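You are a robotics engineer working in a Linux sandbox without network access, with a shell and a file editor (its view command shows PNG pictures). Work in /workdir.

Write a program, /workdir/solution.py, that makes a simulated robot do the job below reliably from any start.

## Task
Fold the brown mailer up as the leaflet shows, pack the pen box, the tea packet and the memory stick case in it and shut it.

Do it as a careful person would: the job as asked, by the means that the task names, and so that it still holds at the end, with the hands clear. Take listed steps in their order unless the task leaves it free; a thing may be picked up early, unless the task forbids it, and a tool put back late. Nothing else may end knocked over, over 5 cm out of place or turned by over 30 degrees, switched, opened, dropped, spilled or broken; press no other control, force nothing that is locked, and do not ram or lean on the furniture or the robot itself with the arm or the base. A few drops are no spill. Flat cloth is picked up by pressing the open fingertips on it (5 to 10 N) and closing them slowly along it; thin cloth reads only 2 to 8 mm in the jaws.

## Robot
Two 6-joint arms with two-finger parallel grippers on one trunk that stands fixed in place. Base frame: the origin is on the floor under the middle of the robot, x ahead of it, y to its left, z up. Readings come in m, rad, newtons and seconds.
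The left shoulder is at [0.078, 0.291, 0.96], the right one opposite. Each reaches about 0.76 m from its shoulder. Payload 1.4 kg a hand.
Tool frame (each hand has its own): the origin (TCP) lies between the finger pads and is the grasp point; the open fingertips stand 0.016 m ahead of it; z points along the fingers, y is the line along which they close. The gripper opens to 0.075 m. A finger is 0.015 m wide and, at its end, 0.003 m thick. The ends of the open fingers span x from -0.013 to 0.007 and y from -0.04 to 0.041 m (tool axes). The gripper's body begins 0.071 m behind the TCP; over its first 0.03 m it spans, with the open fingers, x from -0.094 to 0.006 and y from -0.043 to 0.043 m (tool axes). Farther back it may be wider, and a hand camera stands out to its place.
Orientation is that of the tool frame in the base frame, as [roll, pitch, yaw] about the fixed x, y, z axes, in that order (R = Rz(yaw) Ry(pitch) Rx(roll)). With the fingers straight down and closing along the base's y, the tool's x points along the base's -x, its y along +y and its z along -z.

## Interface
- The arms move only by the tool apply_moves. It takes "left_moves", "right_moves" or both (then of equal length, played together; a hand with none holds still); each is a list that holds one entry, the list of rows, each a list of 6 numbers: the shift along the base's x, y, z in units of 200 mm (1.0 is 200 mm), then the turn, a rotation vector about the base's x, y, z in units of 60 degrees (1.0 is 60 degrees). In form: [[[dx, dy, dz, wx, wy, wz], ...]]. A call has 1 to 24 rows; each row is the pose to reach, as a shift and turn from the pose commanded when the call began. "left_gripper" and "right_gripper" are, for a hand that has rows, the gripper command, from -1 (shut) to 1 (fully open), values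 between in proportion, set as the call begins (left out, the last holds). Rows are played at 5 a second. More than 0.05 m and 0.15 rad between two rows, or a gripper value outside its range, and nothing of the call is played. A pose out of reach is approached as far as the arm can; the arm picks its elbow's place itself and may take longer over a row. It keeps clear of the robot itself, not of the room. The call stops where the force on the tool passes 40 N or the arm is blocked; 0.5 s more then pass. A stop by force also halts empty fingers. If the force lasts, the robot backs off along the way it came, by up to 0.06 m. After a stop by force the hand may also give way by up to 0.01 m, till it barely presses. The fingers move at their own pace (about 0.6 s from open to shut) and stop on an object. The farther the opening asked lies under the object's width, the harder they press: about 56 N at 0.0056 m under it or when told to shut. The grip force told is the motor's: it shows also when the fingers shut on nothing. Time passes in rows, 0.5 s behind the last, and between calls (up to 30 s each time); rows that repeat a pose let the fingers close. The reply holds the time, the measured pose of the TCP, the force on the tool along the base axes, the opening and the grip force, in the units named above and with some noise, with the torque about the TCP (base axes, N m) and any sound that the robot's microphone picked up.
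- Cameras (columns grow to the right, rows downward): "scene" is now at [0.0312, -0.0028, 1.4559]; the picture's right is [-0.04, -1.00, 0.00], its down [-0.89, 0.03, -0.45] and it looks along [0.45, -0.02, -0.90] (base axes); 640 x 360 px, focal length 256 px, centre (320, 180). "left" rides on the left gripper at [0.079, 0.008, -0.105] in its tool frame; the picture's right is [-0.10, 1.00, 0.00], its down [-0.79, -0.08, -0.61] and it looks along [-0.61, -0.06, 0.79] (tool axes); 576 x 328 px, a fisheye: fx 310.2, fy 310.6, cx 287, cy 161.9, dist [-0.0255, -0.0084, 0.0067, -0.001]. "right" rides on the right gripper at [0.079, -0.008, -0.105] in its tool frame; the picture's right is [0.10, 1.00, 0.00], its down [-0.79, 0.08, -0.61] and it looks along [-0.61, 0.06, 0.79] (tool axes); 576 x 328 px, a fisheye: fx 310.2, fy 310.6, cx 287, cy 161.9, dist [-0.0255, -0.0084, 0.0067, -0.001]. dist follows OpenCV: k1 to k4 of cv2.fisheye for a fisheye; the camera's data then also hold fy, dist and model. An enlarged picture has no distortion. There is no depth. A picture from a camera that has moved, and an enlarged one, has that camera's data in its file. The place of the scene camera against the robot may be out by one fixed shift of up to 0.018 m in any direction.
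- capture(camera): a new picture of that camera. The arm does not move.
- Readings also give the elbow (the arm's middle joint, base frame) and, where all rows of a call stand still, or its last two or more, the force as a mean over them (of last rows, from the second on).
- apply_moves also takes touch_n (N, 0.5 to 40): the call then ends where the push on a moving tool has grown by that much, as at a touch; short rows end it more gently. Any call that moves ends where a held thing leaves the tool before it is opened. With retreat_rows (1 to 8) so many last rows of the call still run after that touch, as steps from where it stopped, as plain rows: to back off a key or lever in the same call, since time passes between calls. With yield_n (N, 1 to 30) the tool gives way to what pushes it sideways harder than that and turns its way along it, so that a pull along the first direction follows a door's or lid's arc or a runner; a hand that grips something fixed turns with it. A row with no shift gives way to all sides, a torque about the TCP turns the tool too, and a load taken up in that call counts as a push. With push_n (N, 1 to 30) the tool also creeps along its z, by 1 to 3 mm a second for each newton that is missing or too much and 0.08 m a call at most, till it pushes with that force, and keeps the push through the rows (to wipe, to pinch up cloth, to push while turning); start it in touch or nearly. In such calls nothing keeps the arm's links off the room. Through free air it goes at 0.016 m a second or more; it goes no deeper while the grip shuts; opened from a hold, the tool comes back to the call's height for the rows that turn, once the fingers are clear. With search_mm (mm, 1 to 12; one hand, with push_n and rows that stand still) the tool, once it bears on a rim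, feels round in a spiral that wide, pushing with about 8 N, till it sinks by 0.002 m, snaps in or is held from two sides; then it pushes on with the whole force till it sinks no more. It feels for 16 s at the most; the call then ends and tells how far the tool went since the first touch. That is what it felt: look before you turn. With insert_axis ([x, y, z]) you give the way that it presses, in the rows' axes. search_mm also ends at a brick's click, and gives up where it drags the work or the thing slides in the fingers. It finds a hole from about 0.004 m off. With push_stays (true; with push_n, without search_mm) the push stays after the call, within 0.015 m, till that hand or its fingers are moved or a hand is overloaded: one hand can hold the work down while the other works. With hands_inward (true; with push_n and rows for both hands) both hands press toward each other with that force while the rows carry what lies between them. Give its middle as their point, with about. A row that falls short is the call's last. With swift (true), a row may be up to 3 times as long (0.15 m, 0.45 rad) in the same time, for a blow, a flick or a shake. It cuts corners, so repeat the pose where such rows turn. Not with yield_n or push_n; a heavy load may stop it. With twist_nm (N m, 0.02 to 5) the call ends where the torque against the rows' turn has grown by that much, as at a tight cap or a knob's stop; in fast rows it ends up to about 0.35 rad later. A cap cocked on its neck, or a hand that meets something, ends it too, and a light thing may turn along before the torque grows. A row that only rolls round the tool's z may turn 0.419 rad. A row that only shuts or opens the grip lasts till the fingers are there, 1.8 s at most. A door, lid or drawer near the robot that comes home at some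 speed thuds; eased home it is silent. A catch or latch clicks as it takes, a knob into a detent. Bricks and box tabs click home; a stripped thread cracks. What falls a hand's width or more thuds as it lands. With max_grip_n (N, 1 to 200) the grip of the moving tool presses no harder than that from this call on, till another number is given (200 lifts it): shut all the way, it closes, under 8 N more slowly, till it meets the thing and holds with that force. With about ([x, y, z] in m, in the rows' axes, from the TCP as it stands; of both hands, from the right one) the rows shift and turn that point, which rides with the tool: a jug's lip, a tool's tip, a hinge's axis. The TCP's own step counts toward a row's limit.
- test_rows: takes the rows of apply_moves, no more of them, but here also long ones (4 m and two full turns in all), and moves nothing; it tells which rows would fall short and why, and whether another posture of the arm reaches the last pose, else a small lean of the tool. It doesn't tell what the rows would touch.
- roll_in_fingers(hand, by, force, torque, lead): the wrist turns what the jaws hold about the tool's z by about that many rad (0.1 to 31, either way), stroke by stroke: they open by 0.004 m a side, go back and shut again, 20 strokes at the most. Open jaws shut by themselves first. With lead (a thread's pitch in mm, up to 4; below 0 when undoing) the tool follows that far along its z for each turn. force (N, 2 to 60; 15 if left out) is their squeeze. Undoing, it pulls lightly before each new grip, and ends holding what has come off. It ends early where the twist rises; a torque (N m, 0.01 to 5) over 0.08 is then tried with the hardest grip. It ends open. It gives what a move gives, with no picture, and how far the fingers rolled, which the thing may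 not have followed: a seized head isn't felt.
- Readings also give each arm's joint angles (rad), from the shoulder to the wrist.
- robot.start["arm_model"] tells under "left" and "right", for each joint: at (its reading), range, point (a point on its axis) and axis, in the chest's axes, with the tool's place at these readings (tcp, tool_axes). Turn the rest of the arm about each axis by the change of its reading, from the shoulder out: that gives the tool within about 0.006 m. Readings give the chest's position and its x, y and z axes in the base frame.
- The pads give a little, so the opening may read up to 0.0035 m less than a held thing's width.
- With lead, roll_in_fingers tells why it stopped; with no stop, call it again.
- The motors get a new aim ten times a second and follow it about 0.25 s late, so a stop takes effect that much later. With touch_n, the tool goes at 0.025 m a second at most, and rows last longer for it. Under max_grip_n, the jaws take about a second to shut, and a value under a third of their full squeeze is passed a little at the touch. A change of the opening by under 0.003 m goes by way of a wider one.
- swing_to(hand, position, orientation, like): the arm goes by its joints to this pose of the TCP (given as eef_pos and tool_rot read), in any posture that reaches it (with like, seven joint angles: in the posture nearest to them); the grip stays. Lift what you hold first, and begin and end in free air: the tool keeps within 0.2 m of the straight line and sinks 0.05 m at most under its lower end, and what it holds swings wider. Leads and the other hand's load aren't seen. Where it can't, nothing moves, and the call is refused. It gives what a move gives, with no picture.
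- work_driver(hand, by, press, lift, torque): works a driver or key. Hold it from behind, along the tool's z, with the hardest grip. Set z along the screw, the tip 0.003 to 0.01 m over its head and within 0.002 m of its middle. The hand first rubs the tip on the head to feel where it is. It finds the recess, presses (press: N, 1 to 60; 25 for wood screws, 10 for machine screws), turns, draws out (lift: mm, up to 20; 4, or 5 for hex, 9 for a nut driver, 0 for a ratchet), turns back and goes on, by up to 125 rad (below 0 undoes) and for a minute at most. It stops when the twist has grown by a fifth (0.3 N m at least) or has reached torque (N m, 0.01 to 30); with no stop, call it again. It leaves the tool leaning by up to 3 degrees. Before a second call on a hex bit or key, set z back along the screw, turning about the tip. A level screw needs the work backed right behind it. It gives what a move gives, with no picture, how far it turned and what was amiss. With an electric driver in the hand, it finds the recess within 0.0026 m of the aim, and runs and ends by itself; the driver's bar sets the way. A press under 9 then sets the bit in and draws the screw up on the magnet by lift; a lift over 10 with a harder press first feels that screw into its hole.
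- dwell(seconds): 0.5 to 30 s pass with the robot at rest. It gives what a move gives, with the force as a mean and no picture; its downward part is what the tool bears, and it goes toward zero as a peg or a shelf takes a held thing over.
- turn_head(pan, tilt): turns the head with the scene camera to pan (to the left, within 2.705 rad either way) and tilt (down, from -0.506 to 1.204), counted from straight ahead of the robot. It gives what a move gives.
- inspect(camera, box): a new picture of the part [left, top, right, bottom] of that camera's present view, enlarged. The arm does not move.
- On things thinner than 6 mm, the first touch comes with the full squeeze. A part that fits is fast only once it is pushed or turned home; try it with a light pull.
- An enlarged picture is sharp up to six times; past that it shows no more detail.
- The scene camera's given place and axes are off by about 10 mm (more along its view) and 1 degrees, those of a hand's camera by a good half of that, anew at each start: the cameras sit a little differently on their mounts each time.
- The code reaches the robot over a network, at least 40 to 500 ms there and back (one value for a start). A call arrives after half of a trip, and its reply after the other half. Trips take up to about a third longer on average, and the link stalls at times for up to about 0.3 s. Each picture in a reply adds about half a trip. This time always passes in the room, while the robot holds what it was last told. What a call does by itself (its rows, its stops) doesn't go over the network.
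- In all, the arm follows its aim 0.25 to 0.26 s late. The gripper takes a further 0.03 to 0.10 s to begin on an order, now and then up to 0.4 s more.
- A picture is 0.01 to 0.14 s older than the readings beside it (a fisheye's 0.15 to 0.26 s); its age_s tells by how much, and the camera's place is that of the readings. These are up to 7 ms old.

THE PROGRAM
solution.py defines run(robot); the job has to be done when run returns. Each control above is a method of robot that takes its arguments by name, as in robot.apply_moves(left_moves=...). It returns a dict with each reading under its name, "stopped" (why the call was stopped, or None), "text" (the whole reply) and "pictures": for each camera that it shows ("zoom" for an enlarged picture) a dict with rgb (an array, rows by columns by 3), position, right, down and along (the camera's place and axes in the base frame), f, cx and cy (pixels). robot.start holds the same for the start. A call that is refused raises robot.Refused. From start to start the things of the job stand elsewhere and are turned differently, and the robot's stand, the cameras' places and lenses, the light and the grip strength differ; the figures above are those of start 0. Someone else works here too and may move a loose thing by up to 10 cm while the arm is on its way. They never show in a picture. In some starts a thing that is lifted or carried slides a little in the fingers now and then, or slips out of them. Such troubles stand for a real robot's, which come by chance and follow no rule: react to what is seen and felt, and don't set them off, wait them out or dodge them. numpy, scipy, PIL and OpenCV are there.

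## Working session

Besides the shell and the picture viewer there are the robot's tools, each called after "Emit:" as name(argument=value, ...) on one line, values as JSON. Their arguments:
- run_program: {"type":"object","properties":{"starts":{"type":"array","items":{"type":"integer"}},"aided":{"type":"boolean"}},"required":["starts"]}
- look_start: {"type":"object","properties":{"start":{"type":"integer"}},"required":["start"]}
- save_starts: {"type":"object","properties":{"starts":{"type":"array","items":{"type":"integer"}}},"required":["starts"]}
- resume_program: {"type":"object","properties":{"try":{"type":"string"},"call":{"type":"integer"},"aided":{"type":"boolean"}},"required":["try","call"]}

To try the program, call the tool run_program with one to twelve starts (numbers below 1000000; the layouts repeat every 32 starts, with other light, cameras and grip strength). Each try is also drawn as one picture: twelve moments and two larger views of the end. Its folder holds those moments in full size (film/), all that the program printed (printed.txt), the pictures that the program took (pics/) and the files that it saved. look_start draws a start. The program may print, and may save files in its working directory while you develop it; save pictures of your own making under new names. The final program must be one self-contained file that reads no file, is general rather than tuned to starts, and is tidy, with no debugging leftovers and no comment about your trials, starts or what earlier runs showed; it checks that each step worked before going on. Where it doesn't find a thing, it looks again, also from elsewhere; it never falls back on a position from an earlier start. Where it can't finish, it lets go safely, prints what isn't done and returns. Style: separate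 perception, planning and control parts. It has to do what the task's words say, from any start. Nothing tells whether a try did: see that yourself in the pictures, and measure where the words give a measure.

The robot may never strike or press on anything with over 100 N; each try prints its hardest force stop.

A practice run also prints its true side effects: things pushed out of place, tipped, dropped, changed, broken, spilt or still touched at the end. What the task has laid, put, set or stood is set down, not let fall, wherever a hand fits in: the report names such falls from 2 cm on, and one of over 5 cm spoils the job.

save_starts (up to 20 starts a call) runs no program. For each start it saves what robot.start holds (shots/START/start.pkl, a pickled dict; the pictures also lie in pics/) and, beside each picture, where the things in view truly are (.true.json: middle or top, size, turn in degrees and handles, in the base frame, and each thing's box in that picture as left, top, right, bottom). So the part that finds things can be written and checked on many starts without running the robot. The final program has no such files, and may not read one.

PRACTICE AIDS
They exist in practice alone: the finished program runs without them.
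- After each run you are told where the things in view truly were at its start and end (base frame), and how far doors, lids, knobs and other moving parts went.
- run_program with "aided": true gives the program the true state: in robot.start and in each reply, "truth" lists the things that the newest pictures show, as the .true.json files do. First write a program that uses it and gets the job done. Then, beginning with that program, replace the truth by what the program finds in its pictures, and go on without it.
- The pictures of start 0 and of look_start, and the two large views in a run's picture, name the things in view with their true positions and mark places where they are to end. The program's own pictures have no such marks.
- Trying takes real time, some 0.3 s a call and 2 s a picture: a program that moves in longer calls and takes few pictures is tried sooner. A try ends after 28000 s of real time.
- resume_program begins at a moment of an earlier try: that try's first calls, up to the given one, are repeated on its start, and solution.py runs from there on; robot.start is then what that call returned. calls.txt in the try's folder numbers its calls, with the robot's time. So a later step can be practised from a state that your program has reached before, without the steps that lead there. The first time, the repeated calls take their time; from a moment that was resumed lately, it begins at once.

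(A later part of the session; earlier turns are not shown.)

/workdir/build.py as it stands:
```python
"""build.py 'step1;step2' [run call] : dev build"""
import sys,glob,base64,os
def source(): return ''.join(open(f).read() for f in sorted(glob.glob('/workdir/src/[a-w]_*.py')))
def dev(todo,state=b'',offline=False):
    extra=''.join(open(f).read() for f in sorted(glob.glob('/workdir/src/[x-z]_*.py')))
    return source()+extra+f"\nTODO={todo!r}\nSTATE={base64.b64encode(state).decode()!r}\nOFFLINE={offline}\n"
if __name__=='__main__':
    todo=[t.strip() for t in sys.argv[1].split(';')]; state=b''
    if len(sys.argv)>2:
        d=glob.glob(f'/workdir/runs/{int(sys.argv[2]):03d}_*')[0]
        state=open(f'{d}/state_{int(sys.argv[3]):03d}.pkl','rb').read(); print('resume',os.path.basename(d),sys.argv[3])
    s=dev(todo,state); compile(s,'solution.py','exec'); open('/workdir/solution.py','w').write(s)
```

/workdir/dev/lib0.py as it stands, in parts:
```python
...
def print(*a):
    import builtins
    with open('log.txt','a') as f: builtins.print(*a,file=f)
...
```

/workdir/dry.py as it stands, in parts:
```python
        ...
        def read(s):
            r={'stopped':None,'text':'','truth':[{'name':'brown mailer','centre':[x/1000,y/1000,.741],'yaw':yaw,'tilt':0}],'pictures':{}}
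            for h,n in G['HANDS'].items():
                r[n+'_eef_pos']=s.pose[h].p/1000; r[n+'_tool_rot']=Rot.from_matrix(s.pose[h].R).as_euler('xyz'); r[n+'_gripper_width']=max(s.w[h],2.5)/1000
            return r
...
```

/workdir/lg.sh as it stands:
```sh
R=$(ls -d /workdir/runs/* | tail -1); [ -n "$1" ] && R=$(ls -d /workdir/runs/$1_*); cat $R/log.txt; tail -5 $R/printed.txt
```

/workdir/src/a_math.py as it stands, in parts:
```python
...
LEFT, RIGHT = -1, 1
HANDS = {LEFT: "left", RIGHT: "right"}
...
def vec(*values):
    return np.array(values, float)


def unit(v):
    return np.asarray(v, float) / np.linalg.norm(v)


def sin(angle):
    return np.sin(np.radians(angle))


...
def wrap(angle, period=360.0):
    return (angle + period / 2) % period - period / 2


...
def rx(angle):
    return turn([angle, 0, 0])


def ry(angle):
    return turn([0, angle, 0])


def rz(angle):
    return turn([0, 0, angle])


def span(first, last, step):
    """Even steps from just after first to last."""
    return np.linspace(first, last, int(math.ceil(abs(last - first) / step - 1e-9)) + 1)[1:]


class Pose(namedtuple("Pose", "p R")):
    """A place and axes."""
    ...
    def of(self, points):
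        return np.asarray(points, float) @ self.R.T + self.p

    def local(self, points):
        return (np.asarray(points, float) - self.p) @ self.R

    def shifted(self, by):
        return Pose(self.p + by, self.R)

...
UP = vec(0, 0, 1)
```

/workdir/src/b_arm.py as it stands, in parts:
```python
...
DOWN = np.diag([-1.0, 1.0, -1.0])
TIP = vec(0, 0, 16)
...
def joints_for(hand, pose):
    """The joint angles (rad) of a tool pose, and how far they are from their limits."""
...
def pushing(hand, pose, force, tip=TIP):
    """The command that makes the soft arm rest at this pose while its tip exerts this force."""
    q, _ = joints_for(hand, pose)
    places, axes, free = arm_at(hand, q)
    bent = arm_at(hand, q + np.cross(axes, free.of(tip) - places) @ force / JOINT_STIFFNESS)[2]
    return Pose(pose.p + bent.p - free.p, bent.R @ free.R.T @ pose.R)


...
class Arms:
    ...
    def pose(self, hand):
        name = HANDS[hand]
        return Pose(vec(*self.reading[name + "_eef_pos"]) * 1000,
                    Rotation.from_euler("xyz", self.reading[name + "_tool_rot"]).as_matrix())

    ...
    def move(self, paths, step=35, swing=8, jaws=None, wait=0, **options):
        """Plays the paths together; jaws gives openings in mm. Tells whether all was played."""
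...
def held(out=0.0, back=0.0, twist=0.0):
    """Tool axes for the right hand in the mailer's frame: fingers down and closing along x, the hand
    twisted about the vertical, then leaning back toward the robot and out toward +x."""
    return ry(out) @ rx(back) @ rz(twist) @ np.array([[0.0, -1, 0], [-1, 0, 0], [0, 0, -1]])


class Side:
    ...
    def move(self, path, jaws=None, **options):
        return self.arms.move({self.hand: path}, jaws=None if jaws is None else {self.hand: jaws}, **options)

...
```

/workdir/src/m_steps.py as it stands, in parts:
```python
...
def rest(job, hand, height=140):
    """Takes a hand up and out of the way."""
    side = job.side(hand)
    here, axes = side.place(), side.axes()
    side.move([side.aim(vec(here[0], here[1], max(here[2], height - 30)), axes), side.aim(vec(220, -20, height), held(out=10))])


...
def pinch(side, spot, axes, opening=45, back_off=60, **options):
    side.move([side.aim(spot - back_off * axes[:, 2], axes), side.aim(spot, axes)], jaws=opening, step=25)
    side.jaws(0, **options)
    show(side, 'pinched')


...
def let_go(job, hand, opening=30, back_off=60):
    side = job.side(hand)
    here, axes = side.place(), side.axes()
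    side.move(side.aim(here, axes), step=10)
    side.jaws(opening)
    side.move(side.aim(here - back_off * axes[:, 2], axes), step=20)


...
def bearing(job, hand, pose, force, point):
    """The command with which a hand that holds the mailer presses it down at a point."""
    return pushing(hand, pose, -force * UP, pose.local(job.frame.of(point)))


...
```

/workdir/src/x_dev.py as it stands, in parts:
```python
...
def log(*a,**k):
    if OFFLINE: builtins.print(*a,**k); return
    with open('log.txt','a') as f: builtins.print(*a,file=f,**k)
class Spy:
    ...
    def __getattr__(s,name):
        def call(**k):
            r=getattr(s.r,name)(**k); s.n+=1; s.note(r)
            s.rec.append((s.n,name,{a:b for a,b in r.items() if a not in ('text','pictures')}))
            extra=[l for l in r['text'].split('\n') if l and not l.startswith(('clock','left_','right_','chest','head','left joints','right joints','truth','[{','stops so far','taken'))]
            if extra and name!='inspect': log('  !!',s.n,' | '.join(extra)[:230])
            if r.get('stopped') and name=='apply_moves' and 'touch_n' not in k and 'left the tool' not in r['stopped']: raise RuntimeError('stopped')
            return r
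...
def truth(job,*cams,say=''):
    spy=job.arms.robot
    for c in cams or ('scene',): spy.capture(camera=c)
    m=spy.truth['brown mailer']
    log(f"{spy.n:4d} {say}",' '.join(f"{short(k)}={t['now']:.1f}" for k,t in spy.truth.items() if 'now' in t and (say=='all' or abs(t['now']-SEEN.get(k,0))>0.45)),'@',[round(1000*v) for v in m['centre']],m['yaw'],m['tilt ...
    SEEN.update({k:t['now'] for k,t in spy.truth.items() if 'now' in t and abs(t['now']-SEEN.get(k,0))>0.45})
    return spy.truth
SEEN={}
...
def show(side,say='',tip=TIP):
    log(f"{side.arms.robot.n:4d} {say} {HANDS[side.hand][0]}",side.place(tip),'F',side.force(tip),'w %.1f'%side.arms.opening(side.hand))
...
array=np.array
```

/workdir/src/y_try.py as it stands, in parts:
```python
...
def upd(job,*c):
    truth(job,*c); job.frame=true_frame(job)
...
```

Emit:
resume_program(try="044_start9", call=246, aided=true)

```text
start 9: the program ran to its end; ended at 428 s after 41 calls; force stops 0; side effects: none; picture: runs/045_start9/film.png
truly, at the start (base frame, m): brown mailer middle [0.386, 0.118, 0.741], turned -95.0 degrees; pen box middle [0.492, -0.293, 0.748], turned -81.0 degrees; brown mailer inside top [0.39, 0.118, 0.743], turned -95.0 degrees; tea packet middle [0.329, -0.28, 0.748], turned 95.0 degrees; memory stick case middle [0.601, -0.323, 0.748], turned 50.0 degrees; brown mailer right front ear middle [0.288, 0.01, 0.741], turned to -0.0 degrees (shut 90.0, open 0.0); brown mailer front wall middle [0.297, 0.126, 0.741], turned to 0.0 degrees (shut 90.0, open 0.0); brown mailer right inner wall middle [0.368, -0.089, 0.741], turned to 0.0 degrees (shut 90.0, open 0.0); brown mailer right outer wall middle [0.375, -0.013, 0.741], turned to -0.0 degrees (shut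 90.0, open 0.0); brown mailer right wall top middle [0.372, -0.051, 0.741], turned to 0.0 degrees (shut 90.0, open 0.0); brown mailer right back ear middle [0.464, -0.005, 0.741], turned to 0.0 degrees (shut 90.0, open 0.0); brown mailer left front ear middle [0.308, 0.242, 0.741], turned to -0.0 degrees (shut 90.0, open 0.0); brown mailer back wall middle [0.475, 0.111, 0.741], turned to -0.0 degrees (shut 90.0, open 0.0); brown mailer left outer wall middle [0.397, 0.249, 0.741], turned to -0.0 degrees (shut 90.0, open 0.0); brown mailer left wall top middle [0.4, 0.288, 0.741], turned to 0.0 degrees (shut 90.0, open 0.0); brown mailer left back ear middle [0.483, 0.227, 0.741], turned to 0.0 degrees (shut 90.0, open 0.0)
truly, at the end (base frame, m): brown mailer middle [0.394, 0.042, 0.741], turned -93.0 degrees; pen box middle [0.492, -0.293, 0.748], turned -81.0 degrees; brown mailer inside top [0.398, 0.041, 0.743], turned -93.0 degrees; tea packet middle [0.329, -0.28, 0.748], turned 95.0 degrees; memory stick case middle [0.601, -0.323, 0.748], turned 50.0 degrees; brown mailer right lid wing middle [0.457, -0.073, 0.864], turned to 1.1 degrees (shut 90.0, open 0.0); brown mailer left lid wing middle [0.47, 0.148, 0.863], turned to 0.1 degrees (shut 90.0, open 0.0); brown mailer right wall top middle [0.389, -0.051, 0.813], turned to 82.1 degrees (shut 90.0, open 0.0); brown mailer left wall top middle [0.4, 0.134, 0.813], turned to 79.0 degrees (shut 90.0, open 0.0); brown mailer right outer wall middle [0.388, -0.054, 0.777], turned to 89.7 degrees (shut 90.0, open 0.0); brown mailer left outer wall middle [0.4, 0.137, 0.777], turned to 90.1 degrees (shut 90.0, open 0.0); brown mailer right inner wall middle [0.389, -0.047, 0.779], turned to 97.3 degrees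 (shut 90.0, open 0.0); brown mailer left inner wall middle [0.4, 0.13, 0.779], turned to 100.3 degrees (shut 90.0, open 0.0); brown mailer right back ear middle [0.423, -0.053, 0.778], turned to 89.9 degrees (shut 90.0, open 0.0); brown mailer left back ear middle [0.434, 0.132, 0.778], turned to 89.7 degrees (shut 90.0, open 0.0); brown mailer tuck flap middle [0.474, 0.037, 0.948], turned to 0.0 degrees (shut 90.0, open 0.0)
truly, parts that move: brown mailer right front ear turns from 90 (shut) to 0 (open) degrees: -0 at the start, -0 to 89.5 on the way, 89.5 at the end; brown mailer front wall turns from 90 (shut) to 0 (open) degrees: 0 at the start, 0 to 91.1 on the way, 91.1 at the end; brown mailer right inner wall turns from 90 (shut) to 0 (open) degrees: 0 at the start, 0 to 98 on the way, 97.3 at the end; brown mailer right outer wall turns from 90 (shut) to 0 (open) degrees: -0 at the start, -0 to 89.7 on the way, 89.7 at the end; brown mailer right wall top turns from 90 (shut) to 0 (open) degrees: 0 at the start, 0 to 82.3 on the way, 82.1 at the end; brown mailer right back ear turns from 90 (shut) to 0 (open) degrees: 0 at the start, 0 to 89.9 on the way, 89.9 at the end; brown mailer left front ear turns from 90 (shut) to 0 (open) degrees: -0 at the start, -0 to 95 on the way, 89.8 at the end; brown mailer back wall turns from 90 (shut) to 0 (open) degrees: -0 at the start, -0 to 89.2 on the way, 82.6 at the end
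```

```bash
cd /workdir && sh lg.sh
```

```text
== roll(job,LEFT)
 248  l [ 73.7  -2.9 123.1] F [-2.   0.7 -1.4] w 74.8
 249  Rfe=89.5 FW=91.1 Riw=97.2 Row=89.7 Rwt=82.1 Rbe=89.9 Lfe=95.0 BW=82.5 Low=90.5 Lwt=17.0 Lbe=91.3 Liw=10.4 Rw=1.2 @ [392, 41, 741] -93.0 
 255  l [87.2  3.6 30.1] F [ 0.4  1.4 -3.2] w 9.5
 256  Lfe=90.0 Lwt=67.7 Lbe=90.0 Liw=112.2 @ [394, 41, 741] -94.0 
 257  l [88.2  1.3 19.9] F [  0.8  -0.7 -10.7] w 10.0
 258  Lwt=69.0 Liw=111.0 @ [394, 41, 741] -94.0 
 259  l [88.7 -1.1 10. ] F [ 1.2 -1.6 -8.2] w 10.1
 260  Lwt=70.8 Liw=109.2 @ [394, 41, 741] -93.0 
 261  l [88.1 -0.6  9. ] F [  0.6   0.6 -12.7] w 10.1
 262  Lwt=78.4 Liw=101.9 @ [394, 41, 741] -93.0 
 264  l [87.2  1.3 11.4] F [ 0.1  0.5 -1.3] w 8.6
 265  Lwt=77.7 Liw=102.6 @ [394, 41, 741] -94.0 
 268  l [89.  -0.6 28.5] F [ 0.9 -0.5  1.5] w 9.8
 269  Lwt=74.2 Liw=106.0 @ [394, 41, 741] -94.0 
 270  l [90.6 -6.6  9.4] F [ 1.6 -2.9 -8.5] w 10.3
 271  Lwt=75.7 Liw=104.5 @ [394, 41, 741] -94.0 
 272  l [90.6 -7.   7.7] F [  1.1  -0.8 -12.9] w 10.0
 273  Lwt=77.9 Liw=102.3 @ [394, 41, 741] -94.0 
 274  l [90.5 -6.2  7.3] F [  0.3   1.6 -18. ] w 10.0
 275  Lwt=79.6 Liw=100.7 @ [394, 41, 741] -94.0 
  !! 276 heard: click, click
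 279  Lwt=79.0 @ [394, 42, 741] -94.0 
   state 279
== let_go(job,RIGHT)
   state 282
== rest(job,LEFT,190)
   state 283
== rest(job,RIGHT,190)
   state 284
== upd(job,"left","right","scene")
 287   @ [394, 42, 741] -93.0 
   state 287
```

```bash
cd /workdir && cat dev/lay.py | head -30; cat > dev/reach_items.py <<'E'
import sys,json,glob; sys.path.insert(0,'/workdir')
import build, numpy as np
G={}; exec(build.source(),G); globals().update(G)
def things(n):
    T={}
    for f in glob.glob(f'/workdir/shots/{n}/pics/*.true.json'):
        for t in json.load(open(f))['things']: T[t['name']]=t
    return T
if __name__=='__main__':
  for n in range(32):
    T=things(n); out=[]
    for name in ('pen box','tea packet','memory stick case'):
        if name not in T: out.append('   ?   '); continue
        t=T[name]; p=np.array(t['centre'])*1000; best=None
        for side in (0,8,16,24):
          for lean in (0,10,20,30):
            for flip in (0,180):
              for a in (1,-1):
                for b in (1,-1):
                  R=rz(t['yaw']+flip)@ry(a*lean)@rx(b*side)@DOWN
                  m=min(joints_for(1,Pose(p+h*UP,R))[1] for h in (0,50))
                  if m>0.2 and best is None: best=(lean,side)
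        out.append(f"({p[0]:.0f},{p[1]:.0f},{t['yaw']:.0f}) {best}")
    m=T['brown mailer']; print(n,[round(v*1000) for v in m['centre'][:2]],m['yaw'],*out)
E
python3 dev/reach_items.py
```

```text
import json,pickle,numpy as np,cv2
ims=[]
for s in range(32):
    th={}
    for c in ('scene','left','right'):
        for t in json.load(open(f'shots/{s}/pics/000_{c}.true.json'))['things']: th[t['name']]=t
    m=th['brown mailer']
    print(s,m['centre'][:2],m['yaw'],*[(n[0],th[n]['centre'][:2],int(th[n]['yaw'])) for n in ('pen box','tea packet','memory stick case') if n in th])
    st=pickle.load(open(f'shots/{s}/start.pkl','rb')); p=st['pictures']['scene']
    X,Y=np.meshgrid(np.arange(0.9,0.1,-0.005),np.arange(0.75,-0.65,-0.005),indexing='ij')
    d=np.stack([X,Y,X*0+0.74],-1)-p['position']; z=d@p['along']
    u=p['cx']+p['f']*(d@p['right'])/z; v=p['cy']+p['f']*(d@p['down'])/z
    im=cv2.remap(np.ascontiguousarray(p['rgb']),u.astype('f'),v.astype('f'),cv2.INTER_LINEAR)
    im=np.clip(im*1.5,0,255).astype('uint8')
    cv2.drawMarker(im,(150,100),(255,255,0),0,6); cv2.putText(im,str(s),(2,12),0,0.45,(255,255,0))
    ims.append(im)
g=np.vstack([np.hstack(ims[i:i+4]) for i in range(0,32,4)])
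cv2.imwrite('v/a.png',g[...,::-1])
0 [365, 202] -113.0 (252,-191,-82) (0, 0) (380,-150,-90) (0, 0) (511,-253,43) (0, 0)
1 [323, 83] -93.0 (316,-385,-179) (0, 0) (380,-250,-90) (0, 0) (522,-243,29) (0, 0)
2 [391, 268] -117.0 (401,-266,138) (0, 0) (413,-140,-91) (0, 0) (585,-151,160) (30, 0)
3 [458, 178] -99.0 (359,-205,-100) (0, 0) (483,-206,173) (0, 0) (624,-153,-152) (30, 0)
4 [412, 323] -95.0 (358,-220,-166) (0, 0) (413,-85,-91) (0, 0) (608,-151,-104) (30, 8)
5 [380, 131] -70.0 (310,-154,-85) (0, 0) (427,-253,165) (0, 0) (539,-307,-60) (0, 0)
6 [462, 165] -74.0 (371,-167,-88) (0, 0) (491,-228,-125) (0, 0) (643,-187,27) (30, 8)
7 [362, 280] -67.0 (248,-185,-92) (0, 0) (380,-50,-90) (0, 0) (343,-167,91) (0, 0)
8 [448, 187] -122.0 (441,-287,172) (0, 0) (480,-150,-90) (0, 0) (649,-281,-174) (30, 0)
9 [386, 118] -95.0 (492,-293,-81) (0, 0) (329,-280,95) (0, 0) (601,-323,50) (30, 0)
10 [404, 165] -57.0 (353,-320,-161) (0, 0) (428,-207,-90) (0, 0) (584,-254,159) (20, 0)
11 [360, 206] -107.0 (327,-261,-61) (0, 0) (444,-232,101) (0, 0) (566,-162,-119) (20, 0)
12 [378, 87] -56.0 (336,-336,73) (0, 0) (494,-359,-42) (0, 0) (540,-245,-85) (0, 0)
13 [454, 190] -101.0 (366,-122,83) (0, 0) (550,-224,-93) (0, 0) (456,-210,141) (0, 0)
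14 [357, 192] -106.0 (276,-158,-95) (0, 0) (380,-150,-90) (0, 0) (477,-321,30) (0, 0)
15 [383, 211] -114.0 (346,-274,-23) (0, 0) (478,-213,-81) (0, 0) (626,-227,-60) (30, 8)
16 [324, 142] -108.0 (316,-372,-28) (0, 0) (380,-200,-90) (0, 0) (478,-239,-85) (0, 0)
17 [393, 70] -55.0 (313,-274,-86) (0, 0) (429,-319,-123) (0, 0) (543,-340,87) (0, 0)
18 [387, 229] -67.0 (324,-305,-155) (0, 0) (380,-150,-90) (0, 0) (499,-176,-102) (0, 0)
19 [366, 151] -89.0 (415,-329,0) (0, 0) (430,-200,-90) (0, 0) (564,-228,-103) (0, 0)
20 [417, 151] -110.0 (378,-206,-99) (0, 0) (486,-251,-162) (0, 0) (630,-298,58) (30, 8)
21 [467, 327] -76.0 (345,13,104) (0, 0) (501,-125,71) (0, 0) (631,-142,3) (30, 8)
22 [396, 133] -107.0 (310,-288,-104) (0, 0) (443,-337,-108) (0, 0) (604,-339,14) (20, 0)
23 [488, 180] -68.0 (373,-225,-89) (0, 0) (525,-305,-114) (0, 0) (640,-226,53) (30, 8)
24 [470, 242] -101.0 (333,-42,81) (0, 0) (480,-100,-90) (0, 0) (546,-181,-179) (10, 0)
25 [382, 212] -92.0 (345,-189,-90) (0, 0) (430,-150,-90) (0, 0) (529,-293,149) (0, 0)
26 [363, 143] -106.0 (316,-247,-87) (0, 0) (435,-287,-158) (0, 0) (573,-222,-63) (0, 0)
27 [460, 249] -118.0 (395,-155,-86) (0, 0) (480,-100,-90) (0, 0) (647,-184,30) (30, 8)
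28 [404, 186] -72.0 (330,-233,-86) (0, 0) (430,-200,-90) (0, 0) (494,-307,-36) (0, 0)
29 [448, 111] -100.0 (336,-317,-100) (0, 0) (444,-365,-54) (0, 0) (576,-372,43) (20, 0)
30 [469, 92] -84.0 (346,-172,79) (0, 0) (452,-287,-84) (0, 0) (668,-320,172) None
31 [388, 276] -99.0 (354,-153,30) (0, 0) (603,-153,172) (30, 0) (564,-33,-86) (30, 8)
```

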